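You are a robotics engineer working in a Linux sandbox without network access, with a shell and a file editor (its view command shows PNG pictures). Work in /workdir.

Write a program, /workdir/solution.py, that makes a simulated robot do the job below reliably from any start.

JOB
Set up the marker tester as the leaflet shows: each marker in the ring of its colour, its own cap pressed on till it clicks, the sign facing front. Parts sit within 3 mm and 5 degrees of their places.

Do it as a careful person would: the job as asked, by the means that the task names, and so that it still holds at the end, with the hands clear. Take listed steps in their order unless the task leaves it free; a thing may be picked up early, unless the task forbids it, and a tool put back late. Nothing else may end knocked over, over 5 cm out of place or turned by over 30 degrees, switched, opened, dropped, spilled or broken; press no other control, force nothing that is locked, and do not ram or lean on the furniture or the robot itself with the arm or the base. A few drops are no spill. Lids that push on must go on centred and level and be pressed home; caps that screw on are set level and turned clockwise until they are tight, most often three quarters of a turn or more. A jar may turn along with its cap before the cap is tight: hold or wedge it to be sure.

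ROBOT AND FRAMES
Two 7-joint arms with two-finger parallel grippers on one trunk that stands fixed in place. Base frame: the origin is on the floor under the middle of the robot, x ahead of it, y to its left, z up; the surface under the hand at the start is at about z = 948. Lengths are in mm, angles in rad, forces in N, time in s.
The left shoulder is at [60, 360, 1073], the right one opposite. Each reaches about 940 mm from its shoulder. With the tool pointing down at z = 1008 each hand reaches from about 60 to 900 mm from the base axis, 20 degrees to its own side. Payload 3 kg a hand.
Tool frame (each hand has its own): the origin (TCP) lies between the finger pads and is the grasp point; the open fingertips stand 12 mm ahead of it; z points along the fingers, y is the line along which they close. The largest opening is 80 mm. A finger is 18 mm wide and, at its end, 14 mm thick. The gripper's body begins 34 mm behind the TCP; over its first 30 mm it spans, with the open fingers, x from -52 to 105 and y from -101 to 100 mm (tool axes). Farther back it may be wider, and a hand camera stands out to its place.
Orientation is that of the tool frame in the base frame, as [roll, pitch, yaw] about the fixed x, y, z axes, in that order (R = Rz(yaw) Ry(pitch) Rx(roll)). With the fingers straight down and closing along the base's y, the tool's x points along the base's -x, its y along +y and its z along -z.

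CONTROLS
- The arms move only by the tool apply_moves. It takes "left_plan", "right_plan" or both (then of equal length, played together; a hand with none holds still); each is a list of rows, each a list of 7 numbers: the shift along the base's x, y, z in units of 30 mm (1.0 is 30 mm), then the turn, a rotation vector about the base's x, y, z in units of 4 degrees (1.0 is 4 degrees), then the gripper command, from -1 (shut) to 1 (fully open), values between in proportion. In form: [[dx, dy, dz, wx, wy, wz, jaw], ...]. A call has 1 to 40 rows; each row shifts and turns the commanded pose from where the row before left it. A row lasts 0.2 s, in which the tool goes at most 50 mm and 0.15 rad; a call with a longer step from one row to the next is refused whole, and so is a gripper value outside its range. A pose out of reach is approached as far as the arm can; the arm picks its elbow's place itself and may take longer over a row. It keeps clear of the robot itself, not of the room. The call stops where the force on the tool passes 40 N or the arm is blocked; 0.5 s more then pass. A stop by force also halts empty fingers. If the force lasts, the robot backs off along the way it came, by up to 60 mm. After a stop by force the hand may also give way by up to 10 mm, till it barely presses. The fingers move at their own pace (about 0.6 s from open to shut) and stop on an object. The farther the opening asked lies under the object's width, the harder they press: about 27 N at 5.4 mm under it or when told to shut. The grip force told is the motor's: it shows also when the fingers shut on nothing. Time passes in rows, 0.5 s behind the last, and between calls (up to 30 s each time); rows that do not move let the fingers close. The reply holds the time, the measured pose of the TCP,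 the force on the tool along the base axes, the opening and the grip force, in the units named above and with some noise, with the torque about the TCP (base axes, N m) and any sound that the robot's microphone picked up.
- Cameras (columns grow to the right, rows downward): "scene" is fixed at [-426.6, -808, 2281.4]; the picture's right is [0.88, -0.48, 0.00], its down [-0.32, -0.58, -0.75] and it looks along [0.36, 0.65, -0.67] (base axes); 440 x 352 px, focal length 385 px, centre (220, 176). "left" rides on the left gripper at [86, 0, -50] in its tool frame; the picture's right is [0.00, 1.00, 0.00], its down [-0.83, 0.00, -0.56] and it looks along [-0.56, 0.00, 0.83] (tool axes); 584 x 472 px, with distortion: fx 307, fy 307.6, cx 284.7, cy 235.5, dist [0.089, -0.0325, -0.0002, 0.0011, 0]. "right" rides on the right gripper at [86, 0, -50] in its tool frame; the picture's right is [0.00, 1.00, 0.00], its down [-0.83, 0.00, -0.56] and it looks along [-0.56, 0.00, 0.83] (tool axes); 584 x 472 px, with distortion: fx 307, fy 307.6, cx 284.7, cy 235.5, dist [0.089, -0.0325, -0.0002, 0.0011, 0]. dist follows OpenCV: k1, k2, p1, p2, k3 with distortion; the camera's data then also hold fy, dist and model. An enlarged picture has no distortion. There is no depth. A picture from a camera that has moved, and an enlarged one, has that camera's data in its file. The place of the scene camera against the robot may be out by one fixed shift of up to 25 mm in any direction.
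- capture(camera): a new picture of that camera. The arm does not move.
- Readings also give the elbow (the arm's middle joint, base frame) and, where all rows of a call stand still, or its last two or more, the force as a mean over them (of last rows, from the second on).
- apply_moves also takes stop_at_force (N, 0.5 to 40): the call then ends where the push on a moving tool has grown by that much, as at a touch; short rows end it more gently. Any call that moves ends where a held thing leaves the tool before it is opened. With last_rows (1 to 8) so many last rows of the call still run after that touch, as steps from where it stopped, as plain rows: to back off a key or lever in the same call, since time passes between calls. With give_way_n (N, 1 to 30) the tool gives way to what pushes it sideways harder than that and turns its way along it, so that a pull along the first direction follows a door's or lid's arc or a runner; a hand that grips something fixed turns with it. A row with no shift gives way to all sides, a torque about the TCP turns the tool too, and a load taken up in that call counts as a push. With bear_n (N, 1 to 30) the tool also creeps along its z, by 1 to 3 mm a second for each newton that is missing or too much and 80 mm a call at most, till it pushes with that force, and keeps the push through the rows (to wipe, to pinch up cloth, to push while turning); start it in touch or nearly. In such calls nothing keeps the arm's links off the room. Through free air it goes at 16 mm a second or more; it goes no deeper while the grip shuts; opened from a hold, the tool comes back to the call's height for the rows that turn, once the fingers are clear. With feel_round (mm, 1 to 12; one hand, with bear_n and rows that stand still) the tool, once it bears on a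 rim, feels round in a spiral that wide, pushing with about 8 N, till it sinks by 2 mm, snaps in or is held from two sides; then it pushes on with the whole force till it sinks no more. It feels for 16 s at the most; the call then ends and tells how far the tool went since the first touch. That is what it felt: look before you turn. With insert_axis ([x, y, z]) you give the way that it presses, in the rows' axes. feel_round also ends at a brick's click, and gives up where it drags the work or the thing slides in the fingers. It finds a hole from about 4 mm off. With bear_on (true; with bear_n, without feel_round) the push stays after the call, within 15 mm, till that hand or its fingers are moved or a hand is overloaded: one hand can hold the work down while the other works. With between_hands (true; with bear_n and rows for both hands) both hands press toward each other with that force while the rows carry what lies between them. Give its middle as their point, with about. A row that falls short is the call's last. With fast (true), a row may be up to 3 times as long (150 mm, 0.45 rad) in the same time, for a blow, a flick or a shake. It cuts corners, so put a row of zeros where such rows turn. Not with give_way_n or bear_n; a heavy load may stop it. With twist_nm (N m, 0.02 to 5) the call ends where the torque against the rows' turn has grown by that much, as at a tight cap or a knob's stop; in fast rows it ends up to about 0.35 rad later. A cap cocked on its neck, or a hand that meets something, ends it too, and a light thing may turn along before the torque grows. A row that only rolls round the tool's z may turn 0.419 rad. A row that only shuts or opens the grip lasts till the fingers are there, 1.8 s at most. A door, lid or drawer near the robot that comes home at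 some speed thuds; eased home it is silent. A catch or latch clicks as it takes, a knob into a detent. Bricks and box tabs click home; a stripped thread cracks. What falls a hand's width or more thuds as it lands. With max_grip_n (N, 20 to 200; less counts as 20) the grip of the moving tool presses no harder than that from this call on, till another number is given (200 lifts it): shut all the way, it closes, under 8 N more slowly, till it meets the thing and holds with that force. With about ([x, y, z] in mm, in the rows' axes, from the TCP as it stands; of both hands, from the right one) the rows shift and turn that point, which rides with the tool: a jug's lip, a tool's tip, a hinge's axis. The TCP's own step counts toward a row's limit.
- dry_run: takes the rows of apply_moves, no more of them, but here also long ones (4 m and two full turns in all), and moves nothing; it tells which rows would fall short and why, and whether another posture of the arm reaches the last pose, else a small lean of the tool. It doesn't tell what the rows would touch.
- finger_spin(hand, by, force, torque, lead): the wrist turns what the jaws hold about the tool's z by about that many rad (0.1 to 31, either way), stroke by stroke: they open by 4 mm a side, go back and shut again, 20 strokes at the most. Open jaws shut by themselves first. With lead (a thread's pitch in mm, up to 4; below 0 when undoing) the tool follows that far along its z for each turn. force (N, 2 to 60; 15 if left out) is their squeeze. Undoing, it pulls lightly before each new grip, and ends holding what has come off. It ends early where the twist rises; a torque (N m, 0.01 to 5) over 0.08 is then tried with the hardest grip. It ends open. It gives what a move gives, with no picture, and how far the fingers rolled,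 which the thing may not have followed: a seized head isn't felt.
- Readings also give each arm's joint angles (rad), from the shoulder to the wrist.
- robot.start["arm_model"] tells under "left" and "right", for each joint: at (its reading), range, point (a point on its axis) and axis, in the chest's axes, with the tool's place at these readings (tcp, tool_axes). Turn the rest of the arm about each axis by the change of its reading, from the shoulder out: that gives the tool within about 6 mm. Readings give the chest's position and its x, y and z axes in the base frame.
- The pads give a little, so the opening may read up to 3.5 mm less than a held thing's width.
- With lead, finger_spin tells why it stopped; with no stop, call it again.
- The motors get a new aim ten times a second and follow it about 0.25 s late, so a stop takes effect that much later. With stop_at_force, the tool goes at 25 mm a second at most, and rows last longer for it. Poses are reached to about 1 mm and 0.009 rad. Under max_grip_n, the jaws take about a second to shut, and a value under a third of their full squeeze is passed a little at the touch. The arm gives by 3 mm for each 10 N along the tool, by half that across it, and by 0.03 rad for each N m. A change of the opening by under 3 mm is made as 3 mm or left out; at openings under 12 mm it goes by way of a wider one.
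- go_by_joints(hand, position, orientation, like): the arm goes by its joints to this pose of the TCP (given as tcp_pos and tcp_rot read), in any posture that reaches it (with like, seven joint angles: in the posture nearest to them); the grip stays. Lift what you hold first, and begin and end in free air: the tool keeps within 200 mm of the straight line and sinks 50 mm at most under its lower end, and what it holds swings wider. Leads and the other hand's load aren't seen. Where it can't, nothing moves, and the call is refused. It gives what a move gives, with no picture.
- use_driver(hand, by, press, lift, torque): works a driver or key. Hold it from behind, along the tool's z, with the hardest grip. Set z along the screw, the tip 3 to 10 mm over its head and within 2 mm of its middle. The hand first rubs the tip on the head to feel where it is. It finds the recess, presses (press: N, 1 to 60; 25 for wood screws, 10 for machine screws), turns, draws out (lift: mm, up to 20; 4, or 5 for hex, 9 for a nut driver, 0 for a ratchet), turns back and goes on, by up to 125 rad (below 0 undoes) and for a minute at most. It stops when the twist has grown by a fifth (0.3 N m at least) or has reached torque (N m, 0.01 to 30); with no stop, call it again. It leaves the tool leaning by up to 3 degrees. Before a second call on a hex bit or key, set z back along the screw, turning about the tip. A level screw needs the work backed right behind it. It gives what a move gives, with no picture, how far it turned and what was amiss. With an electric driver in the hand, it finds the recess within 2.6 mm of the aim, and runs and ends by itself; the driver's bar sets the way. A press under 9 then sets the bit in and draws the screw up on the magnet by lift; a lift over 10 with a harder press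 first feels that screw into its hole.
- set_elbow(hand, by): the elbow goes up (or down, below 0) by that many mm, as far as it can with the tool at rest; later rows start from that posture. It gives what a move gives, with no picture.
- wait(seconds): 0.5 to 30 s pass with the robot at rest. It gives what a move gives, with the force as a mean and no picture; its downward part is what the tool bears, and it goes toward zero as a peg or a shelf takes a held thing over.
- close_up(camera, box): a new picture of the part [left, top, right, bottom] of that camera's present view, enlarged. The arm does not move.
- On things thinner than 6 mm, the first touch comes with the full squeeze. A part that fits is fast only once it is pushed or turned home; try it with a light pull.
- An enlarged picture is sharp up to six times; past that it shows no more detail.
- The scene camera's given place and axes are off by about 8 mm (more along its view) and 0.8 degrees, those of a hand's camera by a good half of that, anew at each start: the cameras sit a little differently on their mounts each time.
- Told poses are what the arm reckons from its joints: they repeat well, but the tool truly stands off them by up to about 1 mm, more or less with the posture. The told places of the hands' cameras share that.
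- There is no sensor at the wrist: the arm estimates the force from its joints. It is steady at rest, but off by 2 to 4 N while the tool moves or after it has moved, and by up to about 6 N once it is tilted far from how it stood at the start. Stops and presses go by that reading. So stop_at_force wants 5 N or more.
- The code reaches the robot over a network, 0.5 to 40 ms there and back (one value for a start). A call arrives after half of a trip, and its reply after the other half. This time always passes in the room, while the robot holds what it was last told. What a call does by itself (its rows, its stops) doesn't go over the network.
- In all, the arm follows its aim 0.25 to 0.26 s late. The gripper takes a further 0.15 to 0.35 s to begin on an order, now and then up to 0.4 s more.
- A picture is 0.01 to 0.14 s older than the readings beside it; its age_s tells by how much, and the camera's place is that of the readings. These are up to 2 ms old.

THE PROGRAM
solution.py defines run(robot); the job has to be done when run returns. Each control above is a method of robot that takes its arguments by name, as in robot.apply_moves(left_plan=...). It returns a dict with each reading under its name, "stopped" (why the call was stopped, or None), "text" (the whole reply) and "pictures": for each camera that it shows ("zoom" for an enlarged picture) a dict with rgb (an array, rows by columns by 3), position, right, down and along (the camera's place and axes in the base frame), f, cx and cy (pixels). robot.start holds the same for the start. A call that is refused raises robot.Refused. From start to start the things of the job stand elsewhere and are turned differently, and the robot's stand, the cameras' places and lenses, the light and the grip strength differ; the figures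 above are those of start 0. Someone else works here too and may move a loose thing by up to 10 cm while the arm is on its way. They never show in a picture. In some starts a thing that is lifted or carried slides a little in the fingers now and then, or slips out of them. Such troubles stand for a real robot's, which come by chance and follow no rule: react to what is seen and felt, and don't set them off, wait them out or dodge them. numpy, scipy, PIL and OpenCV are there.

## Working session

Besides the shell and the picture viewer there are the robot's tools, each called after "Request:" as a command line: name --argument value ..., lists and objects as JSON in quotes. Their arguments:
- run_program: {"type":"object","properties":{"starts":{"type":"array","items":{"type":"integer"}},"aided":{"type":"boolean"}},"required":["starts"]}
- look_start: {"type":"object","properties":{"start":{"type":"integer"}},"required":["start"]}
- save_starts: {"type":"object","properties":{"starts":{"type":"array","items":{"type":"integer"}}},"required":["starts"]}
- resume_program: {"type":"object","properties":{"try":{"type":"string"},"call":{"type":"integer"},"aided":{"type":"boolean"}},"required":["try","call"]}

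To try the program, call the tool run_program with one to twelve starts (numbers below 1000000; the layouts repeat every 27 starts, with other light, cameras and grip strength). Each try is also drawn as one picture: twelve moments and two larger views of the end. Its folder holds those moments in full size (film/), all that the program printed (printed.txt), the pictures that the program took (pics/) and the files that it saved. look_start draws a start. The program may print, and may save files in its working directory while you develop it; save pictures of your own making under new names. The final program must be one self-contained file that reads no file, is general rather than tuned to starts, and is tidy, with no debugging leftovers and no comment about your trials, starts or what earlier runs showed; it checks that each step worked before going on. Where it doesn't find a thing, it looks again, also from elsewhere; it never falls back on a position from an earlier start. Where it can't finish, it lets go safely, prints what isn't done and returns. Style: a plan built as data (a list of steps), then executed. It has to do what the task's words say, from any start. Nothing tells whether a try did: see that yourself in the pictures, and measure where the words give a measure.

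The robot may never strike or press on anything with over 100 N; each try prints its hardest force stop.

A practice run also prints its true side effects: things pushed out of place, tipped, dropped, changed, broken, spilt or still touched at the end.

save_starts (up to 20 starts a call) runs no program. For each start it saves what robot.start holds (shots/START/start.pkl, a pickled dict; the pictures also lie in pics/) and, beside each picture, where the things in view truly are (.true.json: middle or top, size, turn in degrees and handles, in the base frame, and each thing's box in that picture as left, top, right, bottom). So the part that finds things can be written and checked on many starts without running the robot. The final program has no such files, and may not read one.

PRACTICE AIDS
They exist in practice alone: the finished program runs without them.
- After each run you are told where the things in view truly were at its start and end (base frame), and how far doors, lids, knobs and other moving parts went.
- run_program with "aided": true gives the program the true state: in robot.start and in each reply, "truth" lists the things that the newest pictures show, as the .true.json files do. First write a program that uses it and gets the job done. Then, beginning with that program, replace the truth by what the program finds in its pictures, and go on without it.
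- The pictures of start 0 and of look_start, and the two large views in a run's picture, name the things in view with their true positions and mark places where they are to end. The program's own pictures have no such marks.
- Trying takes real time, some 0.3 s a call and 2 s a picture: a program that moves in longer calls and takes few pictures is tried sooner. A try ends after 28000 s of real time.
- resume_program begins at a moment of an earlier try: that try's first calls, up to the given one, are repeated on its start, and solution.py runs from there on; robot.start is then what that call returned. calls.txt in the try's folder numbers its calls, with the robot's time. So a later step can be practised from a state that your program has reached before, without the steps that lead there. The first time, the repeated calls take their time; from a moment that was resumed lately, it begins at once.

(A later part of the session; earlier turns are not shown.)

Request:
run_program --starts '[136,137,140,142,143,145,148,151,154,155,157,160]' --aided true

```text
start 136: the program ran to its end; ended at 861 s after 589 calls; force stops 0; side effects: none; picture: runs/030_start136/film.png
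truly, at the start (base frame, mm): tester marker middle [790.0, 335.0, 1022.0], turned -90.0 degrees; tester marker middle [720.0, 335.0, 1022.0], turned -90.0 degrees; tester marker middle [790.0, 395.0, 1022.0], turned -90.0 degrees; tester marker middle [650.0, 335.0, 1022.0], turned -90.0 degrees; tester marker middle [720.0, 395.0, 1022.0], turned -90.0 degrees; tester marker middle [650.0, 395.0, 1022.0], turned -90.0 degrees; marker sign middle [755.0, -121.0, 1046.0], turned -180.0 degrees; marker cap middle [779.0, -70.0, 968.0], turned 28.0 degrees; marker cap middle [634.0, 13.0, 968.0], turned -37.0 degrees; marker cap middle [720.0, 5.0, 982.0], turned -90.0 degrees; marker cap middle [777.0, -12.0, 969.0], turned -114.0 degrees; marker cap middle [650.0, -55.0, 982.0], turned -90.0 degrees; marker cap middle [701.0, -44.0, 969.0], turned 131.0 degrees; kitchen scale tare button middle [619.0, 630.0, 967.0], slid to -0.0 (shut 0.0, open 2.0); marker kit board middle [725.0, 160.0, 965.0], turned -90.0 degrees; wooden marker stand middle [741.0, 160.0, 986.0], turned -90.0 degrees
truly, at the end (base frame, mm): tester marker middle [709.0, 212.0, 1030.0], turned -110.0 degrees; tester marker middle [709.0, 160.0, 1030.0], turned -101.0 degrees; tester marker middle [709.0, 108.0, 1030.0], turned -50.0 degrees; tester marker middle [755.0, 212.0, 1050.0], turned -100.0 degrees; tester marker middle [755.0, 160.0, 1050.0], turned -80.0 degrees; tester marker middle [755.0, 108.0, 1050.0], turned -80.0 degrees; marker sign middle [789.0, 160.0, 1081.0], turned -90.0 degrees; marker cap middle [709.0, 212.0, 1082.0], turned 180.0 degrees; marker cap middle [709.0, 160.0, 1082.0], turned 178.0 degrees; marker cap middle [709.0, 108.0, 1082.0], turned -60.0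 degrees; marker cap middle [755.0, 212.0, 1102.0], turned 179.0 degrees; marker cap middle [755.0, 160.0, 1102.0], turned -70.0 degrees; marker cap middle [755.0, 108.0, 1102.0], turned -172.0 degrees
truly, parts that move: kitchen scale tare button slides from 0 (shut) to 2 (open) mm: -0 at the start, -0 to -0 on the way, -0 at the end
The marker tester is set up.

start 137: the program ran to its end; ended at 682 s after 494 calls; force stops 0; side effects: none; picture: runs/030_start137/film.png
truly, at the start (base frame, mm): tester marker middle [790.0, 185.0, 1022.0], turned -90.0 degrees; tester marker middle [720.0, 185.0, 1022.0], turned -90.0 degrees; tester marker middle [790.0, 245.0, 1022.0], turned -90.0 degrees; tester marker middle [650.0, 185.0, 1022.0], turned -90.0 degrees; tester marker middle [720.0, 245.0, 1022.0], turned -90.0 degrees; tester marker middle [650.0, 245.0, 1022.0], turned -90.0 degrees; marker sign middle [755.0, -272.0, 1046.0], turned 180.0 degrees; marker cap middle [790.0, -205.0, 982.0], turned -90.0 degrees; marker cap middle [650.0, -145.0, 982.0], turned -90.0 degrees; marker cap middle [720.0, -145.0, 982.0], turned -90.0 degrees; marker cap middle [793.0, -125.0, 969.0], turned 51.0 degrees; marker cap middle [650.0, -205.0, 982.0], turned -90.0 degrees; marker cap middle [720.0, -205.0, 982.0], turned -90.0 degrees; marker kit board middle [725.0, 10.0, 965.0], turned -90.0 degrees; wooden marker stand middle [741.0, 10.0, 986.0], turned -90.0 degrees; kitchen scale tare button middle [619.0, 480.0, 967.0], slid to -0.0 (shut 0.0, open 2.0)
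truly, at the end (base frame, mm): tester marker middle [708.0, 62.0, 1030.0], turned -130.0 degrees; tester marker middle [708.0, 10.0, 1030.0], turned -100.0 degrees; tester marker middle [708.0, -42.0, 1030.0], turned -60.0 degrees; tester marker middle [754.0, 62.0, 1050.0], turned -130.0 degrees; tester marker middle [754.0, 10.0, 1050.0], turned -70.0 degrees; tester marker middle [754.0, -42.0, 1050.0], turned -69.0 degrees; marker sign middle [789.0, 10.0, 1081.0], turned -90.0 degrees; marker cap middle [708.0, 62.0, 1082.0], turned -60.0 degrees; marker cap middle [708.0, 10.0, 1082.0], turned -101.0 degrees; marker cap middle [708.0, -42.0, 1082.0], turned -61.0 degrees; marker cap middle [754.0, 62.0, 1102.0], turned 134.0 degrees; marker cap middle [754.0, 10.0, 1102.0], turned -50.0 degrees; marker cap middle [754.0, -42.0, 1102.0], turned 10.0 degrees; kitchen scale middle [705.0, 535.0, 957.0], turned -90.0 degrees
truly, parts that move: kitchen scale tare button slides from 0 (shut) to 2 (open) mm: -0 at the start, -0 to -0 on the way, -0 at the end
The marker tester is set up.

start 140: the program ran to its end; ended at 717 s after 502 calls; force stops 0; side effects: none; picture: runs/030_start140/film.png
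truly, at the start (base frame, mm): tester marker middle [790.0, 285.0, 1022.0], turned -90.0 degrees; tester marker middle [720.0, 285.0, 1022.0], turned -90.0 degrees; tester marker middle [790.0, 345.0, 1022.0], turned -90.0 degrees; tester marker middle [650.0, 285.0, 1022.0], turned -90.0 degrees; tester marker middle [720.0, 345.0, 1022.0], turned -90.0 degrees; tester marker middle [650.0, 345.0, 1022.0], turned -90.0 degrees; marker sign middle [755.0, -172.0, 1046.0], turned 180.0 degrees; marker cap middle [800.0, -120.0, 969.0], turned -39.0 degrees; marker cap middle [650.0, -45.0, 982.0], turned -90.0 degrees; marker cap middle [720.0, -45.0, 982.0], turned -90.0 degrees; marker cap middle [807.0, -35.0, 969.0], turned -6.0 degrees; marker cap middle [650.0, -105.0, 982.0], turned -90.0 degrees; marker cap middle [720.0, -105.0, 982.0], turned -90.0 degrees; wooden marker stand middle [741.0, 110.0, 986.0], turned -90.0 degrees
truly, at the end (base frame, mm): tester marker middle [706.0, 161.0, 1030.0], turned -110.0 degrees; tester marker middle [705.0, 109.0, 1030.0], turned -90.0 degrees; tester marker middle [705.0, 58.0, 1030.0], turned -71.0 degrees; tester marker middle [752.0, 161.0, 1050.0], turned -129.0 degrees; tester marker middle [751.0, 109.0, 1050.0], turned -81.0 degrees; tester marker middle [751.0, 57.0, 1050.0], turned -80.0 degrees; marker sign middle [786.0, 109.0, 1081.0], turned -90.0 degrees; marker cap middle [706.0, 161.0, 1082.0], turned 82.0 degrees; marker cap middle [705.0, 109.0, 1082.0], turned -108.0 degrees; marker cap middle [705.0, 58.0, 1082.0], turned -61.0 degrees; marker cap middle [752.0, 161.0, 1102.0], turned 140.0 degrees; marker cap middle [751.0, 109.0, 1102.0], turned -64.0 degrees; marker cap middle [751.0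, 57.0, 1102.0], turned -80.0 degrees
truly, parts that move: kitchen scale tare button slides from 0 (shut) to 2 (open) mm: -0 at the start, -0 to -0 on the way, -0 at the end
The marker tester is set up.

start 142: the program ran to its end; ended at 826 s after 583 calls; force stops 0; side effects: none; picture: runs/030_start142/film.png
truly, at the start (base frame, mm): tester marker middle [790.0, 185.0, 1022.0], turned -90.0 degrees; tester marker middle [720.0, 185.0, 1022.0], turned -90.0 degrees; tester marker middle [790.0, 245.0, 1022.0], turned -90.0 degrees; tester marker middle [650.0, 185.0, 1022.0], turned -90.0 degrees; tester marker middle [720.0, 245.0, 1022.0], turned -90.0 degrees; tester marker middle [650.0, 245.0, 1022.0], turned -90.0 degrees; marker sign middle [755.0, -271.0, 1046.0], turned -180.0 degrees; marker cap middle [790.0, -205.0, 982.0], turned -90.0 degrees; marker cap middle [650.0, -145.0, 982.0], turned -90.0 degrees; marker cap middle [702.0, -143.0, 969.0], turned 19.0 degrees; marker cap middle [793.0, -168.0, 968.0], turned 49.0 degrees; marker cap middle [642.0, -185.0, 969.0], turned 125.0 degrees; marker cap middle [720.0, -205.0, 982.0], turned -90.0 degrees; kitchen scale tare button middle [619.0, 480.0, 967.0], slid to -0.0 (shut 0.0, open 2.0); marker kit board middle [725.0, 10.0, 965.0], turned -90.0 degrees; wooden marker stand middle [741.0, 10.0, 986.0], turned -90.0 degrees
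truly, at the end (base frame, mm): tester marker middle [708.0, 62.0, 1030.0], turned -130.0 degrees; tester marker middle [709.0, 10.0, 1030.0], turned -100.0 degrees; tester marker middle [708.0, -42.0, 1030.0], turned -49.0 degrees; tester marker middle [754.0, 62.0, 1050.0], turned -117.0 degrees; tester marker middle [754.0, 10.0, 1050.0], turned -70.0 degrees; tester marker middle [754.0, -42.0, 1050.0], turned -93.0 degrees; marker sign middle [789.0, 10.0, 1081.0], turned -90.0 degrees; marker cap middle [708.0, 62.0, 1082.0], turned -60.0 degrees; marker cap middle [709.0, 10.0, 1082.0], turned -80.0 degrees; marker cap middle [708.0, -42.0, 1082.0], turned -132.0 degrees; marker cap middle [754.0, 62.0, 1102.0], turned 164.0 degrees; marker cap middle [754.0, 10.0, 1102.0], turned 29.0 degrees; marker cap middle [754.0, -42.0, 1102.0], turned 10.0 degrees; kitchen scale middle [705.0, 535.0, 957.0], turned -90.0 degrees
truly, parts that move: kitchen scale tare button slides from 0 (shut) to 2 (open) mm: -0 at the start, -0 to -0 on the way, -0 at the end
Trouble: the purple cap is no longer where it was
Trouble: the green marker slipped out of the fingers
The marker tester is set up.

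start 143: the program ran to its end; ended at 695 s after 498 calls; force stops 0; side effects: none; picture: runs/030_start143/film.png
truly, at the start (base frame, mm): tester marker middle [790.0, 235.0, 1022.0], turned -90.0 degrees; tester marker middle [720.0, 235.0, 1022.0], turned -90.0 degrees; tester marker middle [790.0, 295.0, 1022.0], turned -90.0 degrees; tester marker middle [650.0, 235.0, 1022.0], turned -90.0 degrees; tester marker middle [720.0, 295.0, 1022.0], turned -90.0 degrees; tester marker middle [650.0, 295.0, 1022.0], turned -90.0 degrees; marker sign middle [755.0, -221.0, 1046.0], turned 180.0 degrees; marker cap middle [807.0, -151.0, 969.0], turned 0.0 degrees; marker cap middle [650.0, -95.0, 982.0], turned -90.0 degrees; marker cap middle [720.0, -95.0, 982.0], turned -90.0 degrees; marker cap middle [790.0, -95.0, 982.0], turned -90.0 degrees; marker cap middle [633.0, -137.0, 969.0], turned -65.0 degrees; marker cap middle [720.0, -155.0, 982.0], turned -90.0 degrees; marker kit board middle [725.0, 60.0, 965.0], turned -90.0 degrees; wooden marker stand middle [741.0, 60.0, 986.0], turned -90.0 degrees; marker tester leaflet middle [988.0, 120.0, 1171.0], turned -90.0 degrees
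truly, at the end (base frame, mm): tester marker middle [708.0, 112.0, 1030.0], turned -130.0 degrees; tester marker middle [708.0, 60.0, 1030.0], turned -100.0 degrees; tester marker middle [709.0, 8.0, 1030.0], turned -59.0 degrees; tester marker middle [754.0, 112.0, 1050.0], turned -131.0 degrees; tester marker middle [755.0, 60.0, 1050.0], turned -80.0 degrees; tester marker middle [755.0, 8.0, 1050.0], turned -70.0 degrees; marker sign middle [789.0, 61.0, 1081.0], turned -90.0 degrees; marker cap middle [708.0, 112.0, 1082.0], turned 174.0 degrees; marker cap middle [708.0, 60.0, 1082.0], turned -100.0 degrees; marker cap middle [709.0, 8.0, 1082.0], turned -60.0 degrees; marker cap middle [754.0, 112.0, 1102.0], turned -21.0 degrees; marker cap middle [755.0, 60.0, 1102.0], turned -179.0 degrees; marker cap middle [755.0, 8.0, 1102.0], turned 10.0 degrees
The marker tester is set up.

start 145: the program ran to its end; ended at 932 s after 652 calls; force stops 0; side effects: none; picture: runs/030_start145/film.png
truly, at the start (base frame, mm): tester marker middle [790.0, 235.0, 1022.0], turned -90.0 degrees; tester marker middle [720.0, 235.0, 1022.0], turned -90.0 degrees; tester marker middle [790.0, 295.0, 1022.0], turned -90.0 degrees; tester marker middle [650.0, 235.0, 1022.0], turned -90.0 degrees; tester marker middle [720.0, 295.0, 1022.0], turned -90.0 degrees; tester marker middle [650.0, 295.0, 1022.0], turned -90.0 degrees; marker sign middle [755.0, -222.0, 1046.0], turned 180.0 degrees; marker cap middle [790.0, -155.0, 982.0], turned -90.0 degrees; marker cap middle [642.0, -112.0, 969.0], turned 38.0 degrees; marker cap middle [720.0, -95.0, 982.0], turned -90.0 degrees; marker cap middle [787.0, -115.0, 969.0], turned -64.0 degrees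; marker cap middle [650.0, -155.0, 982.0], turned -90.0 degrees; marker cap middle [720.0, -155.0, 982.0], turned -90.0 degrees; marker kit board middle [725.0, 60.0, 965.0], turned -90.0 degrees; wooden marker stand middle [741.0, 60.0, 986.0], turned -90.0 degrees; kitchen scale tare button middle [619.0, 530.0, 967.0], slid to -0.0 (shut 0.0, open 2.0)
truly, at the end (base frame, mm): tester marker middle [708.0, 112.0, 1030.0], turned -120.0 degrees; tester marker middle [708.0, 60.0, 1030.0], turned -100.0 degrees; tester marker middle [708.0, 8.0, 1030.0], turned -60.0 degrees; tester marker middle [754.0, 112.0, 1050.0], turned -130.0 degrees; tester marker middle [754.0, 60.0, 1050.0], turned -70.0 degrees; tester marker middle [754.0, 8.0, 1050.0], turned -70.0 degrees; marker sign middle [789.0, 60.0, 1081.0], turned -91.0 degrees; marker cap middle [708.0, 112.0, 1082.0], turned -30.0 degrees; marker cap middle [708.0, 60.0, 1082.0], turned 101.0 degrees; marker cap middle [708.0, 8.0, 1082.0], turned -75.0 degrees; marker cap middle [754.0, 112.0, 1102.0], turned 171.0 degrees; marker cap middle [754.0, 60.0, 1102.0], turned -60.0 degrees; marker cap middle [754.0, 8.0, 1102.0], turned -91.0 degrees
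truly, parts that move: kitchen scale tare button slides from 0 (shut) to 2 (open) mm: -0 at the start, -0 to -0 on the way, -0 at the end
Trouble: the blue cap is no longer where it was
Trouble: the orange cap is no longer where it was
Trouble: the orange cap is no longer where it was
The marker tester is set up.

start 148: the program ran to its end; ended at 767 s after 544 calls; force stops 0; side effects: none; picture: runs/030_start148/film.png
truly, at the start (base frame, mm): tester marker middle [790.0, 335.0, 1022.0], turned -90.0 degrees; tester marker middle [720.0, 335.0, 1022.0], turned -90.0 degrees; tester marker middle [790.0, 395.0, 1022.0], turned -90.0 degrees; tester marker middle [650.0, 335.0, 1022.0], turned -90.0 degrees; tester marker middle [720.0, 395.0, 1022.0], turned -90.0 degrees; tester marker middle [650.0, 395.0, 1022.0], turned -90.0 degrees; marker sign middle [755.0, -122.0, 1046.0], turned 180.0 degrees; marker cap middle [790.0, -55.0, 982.0], turned -90.0 degrees; marker cap middle [650.0, 5.0, 982.0], turned -90.0 degrees; marker cap middle [720.0, 5.0, 982.0], turned -90.0 degrees; marker cap middle [798.0, -10.0, 969.0], turned -60.0 degrees; marker cap middle [636.0, -39.0, 969.0], turned -72.0 degrees; marker cap middle [720.0, -55.0, 982.0], turned -90.0 degrees
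truly, at the end (base frame, mm): tester marker middle [708.0, 212.0, 1030.0], turned -111.0 degrees; tester marker middle [708.0, 160.0, 1030.0], turned -100.0 degrees; tester marker middle [708.0, 108.0, 1030.0], turned -70.0 degrees; tester marker middle [754.0, 212.0, 1050.0], turned -100.0 degrees; tester marker middle [754.0, 159.0, 1050.0], turned -80.0 degrees; tester marker middle [754.0, 108.0, 1050.0], turned -80.0 degrees; marker sign middle [791.0, 160.0, 1081.0], turned -90.0 degrees; marker cap middle [708.0, 212.0, 1082.0], turned -80.0 degrees; marker cap middle [708.0, 160.0, 1082.0], turned -90.0 degrees; marker cap middle [708.0, 108.0, 1082.0], turned -60.0 degrees; marker cap middle [754.0, 212.0, 1102.0], turned 145.0 degrees; marker cap middle [754.0, 159.0, 1102.0], turned -177.0 degrees; marker cap middle [754.0, 108.0, 1102.0], turned -80.0 degrees
truly, parts that move: kitchen scale tare button slides from 0 (shut) to 2 (open) mm: -0 at the start, -0 to -0 on the way, -0 at the end
The marker tester is set up.

start 151: the program ran to its end; ended at 748 s after 526 calls; force stops 0; side effects: none; picture: runs/030_start151/film.png
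truly, at the start (base frame, mm): tester marker middle [790.0, 235.0, 1022.0], turned -90.0 degrees; tester marker middle [720.0, 235.0, 1022.0], turned -90.0 degrees; tester marker middle [790.0, 295.0, 1022.0], turned -90.0 degrees; tester marker middle [650.0, 235.0, 1022.0], turned -90.0 degrees; tester marker middle [720.0, 295.0, 1022.0], turned -90.0 degrees; tester marker middle [650.0, 295.0, 1022.0], turned -90.0 degrees; marker sign middle [755.0, -221.0, 1046.0], turned 180.0 degrees; marker cap middle [790.0, -155.0, 982.0], turned -90.0 degrees; marker cap middle [665.0, -111.0, 969.0], turned -67.0 degrees; marker cap middle [720.0, -95.0, 982.0], turned -90.0 degrees; marker cap middle [790.0, -95.0, 982.0], turned -90.0 degrees; marker cap middle [650.0, -155.0, 982.0], turned -90.0 degrees; marker cap middle [720.0, -155.0, 982.0], turned -90.0 degrees; wooden marker stand middle [741.0, 60.0, 986.0], turned -90.0 degrees; marker kit board middle [725.0, 60.0, 965.0], turned -90.0 degrees
truly, at the end (base frame, mm): tester marker middle [708.0, 112.0, 1030.0], turned -120.0 degrees; tester marker middle [708.0, 60.0, 1030.0], turned -100.0 degrees; tester marker middle [708.0, 8.0, 1030.0], turned -60.0 degrees; tester marker middle [754.0, 112.0, 1050.0], turned -130.0 degrees; tester marker middle [754.0, 59.0, 1050.0], turned -79.0 degrees; tester marker middle [754.0, 8.0, 1050.0], turned -70.0 degrees; marker sign middle [788.0, 59.0, 1081.0], turned -90.0 degrees; marker cap middle [708.0, 112.0, 1082.0], turned -30.0 degrees; marker cap middle [708.0, 60.0, 1082.0], turned -79.0 degrees; marker cap middle [708.0, 8.0, 1082.0], turned -70.0 degrees; marker cap middle [754.0, 112.0, 1102.0], turned -100.0 degrees; marker cap middle [754.0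, 59.0, 1102.0], turned -70.0 degrees; marker cap middle [754.0, 8.0, 1102.0], turned -90.0 degrees
truly, parts that move: kitchen scale tare button slides from 0 (shut) to 2 (open) mm: -0 at the start, -0 to -0 on the way, -0 at the end
Trouble: the orange cap slipped out of the fingers
Trouble: the orange cap slipped out of the fingers
The marker tester is set up.

start 154: the program ran to its end; ended at 716 s after 507 calls; force stops 0; side effects: none; picture: runs/030_start154/film.png
truly, at the start (base frame, mm): tester marker middle [790.0, 335.0, 1022.0], turned -90.0 degrees; tester marker middle [720.0, 335.0, 1022.0], turned -90.0 degrees; tester marker middle [790.0, 395.0, 1022.0], turned -90.0 degrees; tester marker middle [650.0, 335.0, 1022.0], turned -90.0 degrees; tester marker middle [720.0, 395.0, 1022.0], turned -90.0 degrees; tester marker middle [650.0, 395.0, 1022.0], turned -90.0 degrees; marker sign middle [755.0, -122.0, 1046.0], turned 180.0 degrees; marker cap middle [790.0, -55.0, 982.0], turned -90.0 degrees; marker cap middle [650.0, 5.0, 982.0], turned -90.0 degrees; marker cap middle [705.0, -6.0, 969.0], turned 58.0 degrees; marker cap middle [790.0, 5.0, 982.0], turned -90.0 degrees; marker cap middle [641.0, -72.0, 969.0], turned 46.0 degrees; marker cap middle [720.0, -55.0, 982.0], turned -90.0 degrees; wooden marker stand middle [741.0, 160.0, 986.0], turned -90.0 degrees; marker kit board middle [725.0, 160.0, 965.0], turned -90.0 degrees; marker tester leaflet middle [988.0, 220.0, 1171.0], turned -90.0 degrees
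truly, at the end (base frame, mm): tester marker middle [709.0, 212.0, 1030.0], turned -102.0 degrees; tester marker middle [708.0, 160.0, 1030.0], turned -100.0 degrees; tester marker middle [708.0, 108.0, 1030.0], turned -71.0 degrees; tester marker middle [755.0, 212.0, 1050.0], turned -100.0 degrees; tester marker middle [754.0, 160.0, 1050.0], turned -80.0 degrees; tester marker middle [754.0, 108.0, 1050.0], turned -79.0 degrees; marker sign middle [789.0, 159.0, 1081.0], turned -90.0 degrees; marker cap middle [709.0, 212.0, 1082.0], turned -80.0 degrees; marker cap middle [708.0, 160.0, 1082.0], turned -91.0 degrees; marker cap middle [708.0, 108.0, 1082.0], turned -127.0 degrees; marker cap middle [755.0, 212.0, 1102.0], turned -89.0 degrees; marker cap middle [754.0, 160.0, 1102.0], turned -180.0 degrees; marker cap middle [754.0, 108.0, 1102.0], turned -80.0 degrees
truly, parts that move: kitchen scale tare button slides from 0 (shut) to 2 (open) mm: -0 at the start, -0 to -0 on the way, -0 at the end
The marker tester is set up.

start 155: the program ran to its end; ended at 736 s after 531 calls; force stops 0; side effects: none; picture: runs/030_start155/film.png
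truly, at the start (base frame, mm): tester marker middle [790.0, 185.0, 1022.0], turned -90.0 degrees; tester marker middle [720.0, 185.0, 1022.0], turned -90.0 degrees; tester marker middle [790.0, 245.0, 1022.0], turned -90.0 degrees; tester marker middle [650.0, 185.0, 1022.0], turned -90.0 degrees; tester marker middle [720.0, 245.0, 1022.0], turned -90.0 degrees; tester marker middle [650.0, 245.0, 1022.0], turned -90.0 degrees; marker sign middle [755.0, -271.0, 1046.0], turned 180.0 degrees; marker cap middle [790.0, -205.0, 982.0], turned -90.0 degrees; marker cap middle [635.0, -159.0, 969.0], turned 31.0 degrees; marker cap middle [720.0, -145.0, 982.0], turned -90.0 degrees; marker cap middle [790.0, -145.0, 982.0], turned -90.0 degrees; marker cap middle [650.0, -205.0, 982.0], turned -90.0 degrees; marker cap middle [709.0, -191.0, 969.0], turned -73.0 degrees; wooden marker stand middle [741.0, 10.0, 986.0], turned -90.0 degrees; marker kit board middle [725.0, 10.0, 965.0], turned -90.0 degrees; marker tester leaflet middle [988.0, 70.0, 1171.0], turned -90.0 degrees
truly, at the end (base frame, mm): tester marker middle [708.0, 62.0, 1030.0], turned -130.0 degrees; tester marker middle [709.0, 10.0, 1030.0], turned -99.0 degrees; tester marker middle [708.0, -42.0, 1030.0], turned -61.0 degrees; tester marker middle [754.0, 62.0, 1050.0], turned -111.0 degrees; tester marker middle [754.0, 10.0, 1050.0], turned -69.0 degrees; tester marker middle [754.0, -42.0, 1050.0], turned -91.0 degrees; marker sign middle [791.0, 9.0, 1081.0], turned -90.0 degrees; marker cap middle [708.0, 62.0, 1082.0], turned -60.0 degrees; marker cap middle [709.0, 10.0, 1082.0], turned 116.0 degrees; marker cap middle [708.0, -42.0, 1082.0], turned -61.0 degrees; marker cap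 middle [754.0, 62.0, 1102.0], turned -73.0 degrees; marker cap middle [754.0, 10.0, 1102.0], turned -79.0 degrees; marker cap middle [754.0, -42.0, 1102.0], turned -165.0 degrees; kitchen scale middle [705.0, 535.0, 957.0], turned -90.0 degrees
truly, parts that move: kitchen scale tare button slides from 0 (shut) to 2 (open) mm: -0 at the start, -0 to -0 on the way, -0 at the end
Trouble: the orange cap is no longer where it was
The marker tester is set up.

start 157: the program ran to its end; ended at 747 s after 565 calls; force stops 0; side effects: none; picture: runs/030_start157/film.png
truly, at the start (base frame, mm): tester marker middle [790.0, 285.0, 1022.0], turned -90.0 degrees; tester marker middle [720.0, 285.0, 1022.0], turned -90.0 degrees; tester marker middle [790.0, 345.0, 1022.0], turned -90.0 degrees; tester marker middle [650.0, 285.0, 1022.0], turned -90.0 degrees; tester marker middle [720.0, 345.0, 1022.0], turned -90.0 degrees; tester marker middle [650.0, 345.0, 1022.0], turned -90.0 degrees; marker sign middle [755.0, -172.0, 1046.0], turned 180.0 degrees; marker cap middle [790.0, -105.0, 982.0], turned -90.0 degrees; marker cap middle [650.0, -45.0, 982.0], turned -90.0 degrees; marker cap middle [720.0, -45.0, 982.0], turned -90.0 degrees; marker cap middle [790.0, -45.0, 982.0], turned -90.0 degrees; marker cap middle [650.0, -105.0, 982.0], turned -90.0 degrees; marker cap middle [706.0, -91.0, 968.0], turned 121.0 degrees; marker kit board middle [725.0, 110.0, 965.0], turned -90.0 degrees; wooden marker stand middle [741.0, 110.0, 986.0], turned -90.0 degrees; kitchen scale tare button middle [619.0, 580.0, 967.0], slid to -0.0 (shut 0.0, open 2.0)
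truly, at the end (base frame, mm): tester marker middle [708.0, 162.0, 1030.0], turned -110.0 degrees; tester marker middle [708.0, 110.0, 1030.0], turned -90.0 degrees; tester marker middle [708.0, 58.0, 1030.0], turned -70.0 degrees; tester marker middle [754.0, 162.0, 1050.0], turned -141.0 degrees; tester marker middle [754.0, 110.0, 1050.0], turned -80.0 degrees; tester marker middle [754.0, 58.0, 1050.0], turned -79.0 degrees; marker sign middle [788.0, 110.0, 1081.0], turned -90.0 degrees; marker cap middle [708.0, 162.0, 1082.0], turned -80.0 degrees; marker cap middle [708.0, 110.0, 1082.0], turned -90.0 degrees; marker cap middle [708.0, 58.0, 1082.0], turned -60.0 degrees; marker cap middle [754.0, 162.0, 1102.0], turned -100.0 degrees; marker cap middle [754.0, 110.0, 1102.0], turned -60.0 degrees; marker cap middle [754.0, 58.0, 1102.0], turned -164.0 degrees
truly, parts that move: kitchen scale tare button slides from 0 (shut) to 2 (open) mm: -0 at the start, -0 to -0 on the way, -0 at the end
Trouble: the sign does not stand upright in its slot
The marker tester is set up.

start 160: the program ran to its end; ended at 604 s after 459 calls; force stops 0; side effects: none; picture: runs/030_start160/film.png
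truly, at the start (base frame, mm): tester marker middle [790.0, 235.0, 1022.0], turned -90.0 degrees; tester marker middle [720.0, 235.0, 1022.0], turned -90.0 degrees; tester marker middle [790.0, 295.0, 1022.0], turned -90.0 degrees; tester marker middle [650.0, 235.0, 1022.0], turned -90.0 degrees; tester marker middle [720.0, 295.0, 1022.0], turned -90.0 degrees; tester marker middle [650.0, 295.0, 1022.0], turned -90.0 degrees; marker sign middle [755.0, -222.0, 1046.0], turned 180.0 degrees; marker cap middle [790.0, -155.0, 982.0], turned -90.0 degrees; marker cap middle [650.0, -95.0, 982.0], turned -90.0 degrees; marker cap middle [720.0, -95.0, 982.0], turned -90.0 degrees; marker cap middle [790.0, -95.0, 982.0], turned -90.0 degrees; marker cap middle [650.0, -155.0, 982.0], turned -90.0 degrees; marker cap middle [720.0, -155.0, 982.0], turned -90.0 degrees; marker kit board middle [725.0, 60.0, 965.0], turned -90.0 degrees; wooden marker stand middle [741.0, 60.0, 986.0], turned -90.0 degrees; kitchen scale tare button middle [619.0, 530.0, 967.0], slid to -0.0 (shut 0.0, open 2.0)
truly, at the end (base frame, mm): tester marker middle [708.0, 112.0, 1030.0], turned -120.0 degrees; tester marker middle [708.0, 60.0, 1030.0], turned -100.0 degrees; tester marker middle [708.0, 8.0, 1030.0], turned -60.0 degrees; tester marker middle [754.0, 112.0, 1050.0], turned -130.0 degrees; tester marker middle [754.0, 60.0, 1050.0], turned -80.0 degrees; tester marker middle [754.0, 8.0, 1050.0], turned -69.0 degrees; marker sign middle [792.0, 59.0, 1081.0], turned -90.0 degrees; marker cap middle [708.0, 112.0, 1082.0], turned -81.0 degrees; marker cap middle [708.0, 60.0, 1082.0], turned -101.0 degrees; marker cap middle [708.0, 8.0, 1082.0], turned -60.0 degrees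; marker cap middle [754.0, 112.0, 1102.0], turned -111.0 degrees; marker cap middle [754.0, 60.0, 1102.0], turned -50.0 degrees; marker cap middle [754.0, 8.0, 1102.0], turned -80.0 degrees
truly, parts that move: kitchen scale tare button slides from 0 (shut) to 2 (open) mm: -0 at the start, -0 to -0 on the way, -0 at the end
The marker tester is set up.
```

```bash
cd /workdir && for r in runs/030_*; do echo "== $r untangles: $(grep -c '\] untangle' $r/log.txt) held: $(grep '\] untangle' $r/log.txt | grep -vc 'held None') refused: $(grep -c REFUSED $r/log.txt) dry: $(grep -c 'dry:' $r/log.txt)"; grep -nE "REFUSED|PRINT|left the tool" $r/log.txt | cut -c1-170; done; grep -n "track_stand" runs/030_start140/log.txt | cut -c1-200
```

```text
== runs/030_start136 untangles: 6 held: 5 refused: 0 dry: 0
550:[  861 1067] PRINT The marker tester is set up.
== runs/030_start137 untangles: 2 held: 2 refused: 0 dry: 0
431:[  682  871] PRINT The marker tester is set up.
== runs/030_start140 untangles: 3 held: 3 refused: 0 dry: 0
458:[  717  960] PRINT The marker tester is set up.
== runs/030_start142 untangles: 3 held: 2 refused: 0 dry: 0
206:[  268  337] PRINT Trouble: the purple cap is no longer where it was
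355:[  549  703]    stopped: stopped in row 12 (left hand): the held thing left the tool; the commanded pose is now the measured one call 396
356:[  552  703] PRINT Trouble: the green marker slipped out of the fingers
537:[  826 1055] PRINT The marker tester is set up.
== runs/030_start143 untangles: 3 held: 2 refused: 0 dry: 0
436:[  695  898] PRINT The marker tester is set up.
== runs/030_start145 untangles: 4 held: 2 refused: 0 dry: 0
212:[  306  402] PRINT Trouble: the blue cap is no longer where it was
403:[  554  697] PRINT Trouble: the orange cap is no longer where it was
430:[  585  725] PRINT Trouble: the orange cap is no longer where it was
657:[  932 1141] PRINT The marker tester is set up.
== runs/030_start148 untangles: 3 held: 3 refused: 0 dry: 0
475:[  767  967] PRINT The marker tester is set up.
== runs/030_start151 untangles: 2 held: 2 refused: 0 dry: 0
270:[  426  568]    stopped: stopped in row 6 (right hand): the held thing left the tool; the commanded pose is now the measured one call 327
271:[  427  568] PRINT Trouble: the orange cap slipped out of the fingers
307:[  466  604]    stopped: stopped (left hand): the held thing left the tool; the commanded pose is now the measured one call 358
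309:[  468  604] PRINT Trouble: the orange cap slipped out of the fingers
464:[  748  942] PRINT The marker tester is set up.
== runs/030_start154 untangles: 3 held: 2 refused: 0 dry: 0
437:[  716  903] PRINT The marker tester is set up.
== runs/030_start155 untangles: 1 held: 1 refused: 0 dry: 0
319:[  524  689] PRINT Trouble: the orange cap is no longer where it was
498:[  736  951] PRINT The marker tester is set up.
== runs/030_start157 untangles: 1 held: 1 refused: 0 dry: 0
459:[  678  873] PRINT Trouble: the sign does not stand upright in its slot
514:[  747  951] PRINT The marker tester is set up.
== runs/030_start160 untangles: 1 held: 1 refused: 0 dry: 0
391:[  604  794] PRINT The marker tester is set up.
436:[  693  930]    track_stand -> True kit [738.05, 109.63, 959.32] yaw -0.35 truth [([738.0, 109.0, 986.0], -90.0)]
449:[  705  950]    track_stand -> True kit [737.9, 109.5, 959.03] yaw -0.43 truth [([738.0, 109.0, 986.0], -90.0)]
```

```bash
cd /workdir && grep -vE "fit f|      mv|like \[|go_by_joints" runs/030_start157/log.txt | sed -n '/put_in_place sign/,$p' | cut -c1-230
```

```text
[  573  726] put_in_place sign call 430
[  573  726]    choose_transfer -> sign final=True right cost 10.8 open 24 pick [ 689.5 -172.1 1121.7] az -2 tilt 65 place [ 789.9   44.9 1158. ] az 90 tilt 65
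[  587  736]    feel -> touched=False off [-0.4  0.7 -0.2] F [2.6, -3.1, 2.0]
[  588  738]    grip -> opening 3.0 at [ 689.3 -171.5 1121.2] off [-0.2  0.6 -0.5] q [-0.721, 0.122, 0.998, 2.07, -2.012, 0.321, 2.066] call 439
[  590  741] untangle right held sign [ 689.6 -171.2 1166.7] az -2 tilt 65 q [-0.737, 0.031, 0.976, 2.046, -1.812, 0.232, 1.909]
[  597  753]    untangle -> None [ 689.3 -171.  1276.8] az 16 tilt 20 q [0.134, 0.11, 0.169, 1.511, -0.026, 1.175, 0.021]
[  613  779]    look -> v60 left [ 709.4  275.8 1274.5] az -70 tilt 31 elbow [201.1, 355.1, 1368.1] dz 0 q [0.147, 0.192, -0.187]
[  616  784]    look -> v61 left [ 618.9  197.6 1275.9] az -30 tilt 31 elbow [70.0, 358.1, 1399.1] dz 1 q [0.26, -0.225, -0.009]
[  616  784]    track_stand -> True kit [741.26, 110.36, 959.51] yaw -0.07 truth [([741.0, 110.0, 986.0], -90.0)]
[  616  784]    sight_sign -> sign at [ 789.5  111.2 1128. ] tilt 0.1 head -51 err [0.5 0.2 0. ] (tilt 0 yaw 0.0)
[  620  790]    feel -> touched=False off [ 0.  -0.1  2.1] F [0.0, -2.2, 4.0]
[  625  799]    look -> v62 left [ 718.   252.4 1228.8] az -70 tilt 31 elbow [204.0, 348.1, 1365.9] dz 1 q [0.171, 0.204, -0.159]
[  628  802]    look -> v63 left [ 638.3  186.1 1229.5] az -30 tilt 31 elbow [92.1, 352.9, 1397.9] dz 0 q [0.297, -0.155, -0.026]
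[  628  802]    track_stand -> True kit [741.08, 109.88, 959.34] yaw -0.22 truth [([741.0, 110.0, 986.0], -90.0)]
[  628  802]    sight_sign -> sign at [ 793.2  110.1 1081.9] tilt 2.4 head -1 err [0.2 0.1 0.9] (tilt 3 yaw 0.0)
[  635  811]    look -> v64 left [ 718.4  251.3 1228.3] az -70 tilt 31 elbow [205.0, 348.0, 1366.0] dz 0 q [0.175, 0.206, -0.159]
[  638  814]    look -> v65 left [ 639.6  186.1 1229.4] az -30 tilt 31 elbow [94.1, 352.2, 1398.0] dz 0 q [0.3, -0.15, -0.031]
[  638  814]    track_stand -> True kit [741.04, 110.17, 959.7] yaw -0.08 truth [([741.0, 110.0, 986.0], -90.0)]
[  638  814]    sight_sign -> sign at [ 793.3  110.7 1081.9] tilt 2.4 head 0 err [ 0.3 -0.3  0.9] (tilt 3 yaw 0.0)
[  645  825]    look -> v66 left [ 717.9  252.8 1229.2] az -70 tilt 31 elbow [204.2, 347.9, 1366.0] dz 1 q [0.175, 0.204, -0.162]
[  647  828]    look -> v67 left [ 638.9  185.4 1229.2] az -30 tilt 31 elbow [92.8, 353.1, 1398.1] dz 0 q [0.3, -0.154, -0.031]
[  647  828]    track_stand -> True kit [740.93, 109.98, 959.09] yaw -0.19 truth [([741.0, 110.0, 986.0], -90.0)]
[  647  829]    sight_sign -> sign at [ 793.4  109.4 1081.5] tilt 2.5 head -1 err [0.4 0.4 0.5] (tilt 3 yaw 0.0)
[  654  839]    look -> v68 left [ 717.7  251.8 1227.9] az -70 tilt 31 elbow [203.0, 347.7, 1366.1] dz 1 q [0.178, 0.201, -0.162]
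[  657  842]    look -> v69 left [ 638.6  185.5 1229.1] az -30 tilt 31 elbow [92.7, 353.0, 1397.9] dz 0 q [0.302, -0.154, -0.031]
[  657  843]    track_stand -> True kit [741.22, 110.07, 959.32] yaw -0.17 truth [([741.0, 110.0, 986.0], -90.0)]
[  657  843]    sight_sign -> sign at [ 793.5  109.6 1081.8] tilt 2.5 head -2 err [0.5 0.6 0.8] (tilt 3 yaw 0.0)
[  664  854]    look -> v70 left [ 718.   251.8 1228.8] az -70 tilt 31 elbow [203.9, 348.0, 1365.9] dz 1 q [0.18, 0.202, -0.166]
[  666  856]    look -> v71 left [ 639.2  185.1 1228.9] az -30 tilt 31 elbow [93.2, 353.1, 1398.0] dz 0 q [0.305, -0.152, -0.035]
[  666  857]    track_stand -> True kit [740.66, 110.52, 959.77] yaw -0.15 truth [([741.0, 110.0, 986.0], -90.0)]
[  666  857]    sight_sign -> sign at [ 792.6  110.8 1081.8] tilt 2.6 head -2 err [-0.4  0.8  0.8] (tilt 3 yaw 0.0)
[  674  867]    look -> v72 left [ 717.2  252.9 1228.8] az -70 tilt 31 elbow [203.0, 348.1, 1365.9] dz 1 q [0.182, 0.202, -0.169]
[  676  871]    look -> v73 left [ 637.8  185.7 1229.3] az -30 tilt 31 elbow [90.9, 353.0, 1398.1] dz 0 q [0.305, -0.157, -0.033]
[  676  871]    track_stand -> True kit [741.17, 109.97, 959.16] yaw -0.15 truth [([741.0, 110.0, 986.0], -90.0)]
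[  676  871]    sight_sign -> sign at [ 793.7  110.4 1081.5] tilt 2.4 head 1 err [ 0.7 -0.6  0.5] (tilt 3 yaw 0.0)
[  678  873] PRINT Trouble: the sign does not stand upright in its slot
[  678  873] put_in_place sign call 519
[  678  873]    choose_transfer -> sign final=True left cost 14.2 open 24 pick [ 797.   175.5 1156.9] az -87 tilt 50 place [ 790.3  174.8 1157.2] az -90 tilt 50
[  704  892]    feel -> touched=False off [0.1 0.2 0.3] F [-0.6, 0.9, -1.3]
[  705  894]    grip -> opening 3.0 at [ 797.   175.7 1157.2] off [-0.   0.2  0.3] q [0.079, 0.689, -0.065, 1.009, 0.916, 1.499, -1.62] call 533
[  714  911]    look -> v74 right [ 710.1  -56.4 1272.9] az 70 tilt 31 elbow [238.0, -329.9, 1344.7] dz 3 q [-0.066, 0.353, 0.531]
[  716  915]    look -> v75 right [ 616.8   20.9 1274. ] az 30 tilt 31 elbow [146.9, -309.0, 1384.0] dz 0 q [0.134, 0.063, 0.49]
[  716  915]    track_stand -> True kit [740.83, 110.18, 959.11] yaw 0.02 truth [([741.0, 110.0, 986.0], -90.0)]
[  716  915]    sight_sign -> sign at [ 790.2  109.  1126.9] tilt 0.5 head -86 err [ 0.2  0.  -0.1] (tilt 0 yaw 0.0)
[  722  926]    feel -> touched=False off [0.1 0.5 2.6] F [0.6, -0.2, 3.4]
[  728  936]    look -> v76 right [ 718.3  -33.8 1227.8] az 70 tilt 31 elbow [250.1, -325.2, 1336.0] dz 4 q [-0.037, 0.401, 0.538]
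[  730  939]    look -> v77 right [ 636.5   33.8 1227.5] az 30 tilt 31 elbow [171.1, -302.0, 1375.1] dz 0 q [0.208, 0.147, 0.428]
[  730  939]    track_stand -> True kit [741.01, 110.35, 959.15] yaw -0.02 truth [([741.0, 110.0, 986.0], -90.0)]
[  730  939]    sight_sign -> sign at [ 788.5  110.5 1081.9] tilt 1.1 head -177 err [0.5 0.5 0.9] (tilt 1 yaw 0.0)
[  732  940]    put_in_place -> DONE sign at [ 788.5  110.5 1081.9] tilt 1.1 head -177 err [0.5 0.5 0.9] (tilt 1 yaw 0.0)
[  747  951] PRINT The marker tester is set up.
```

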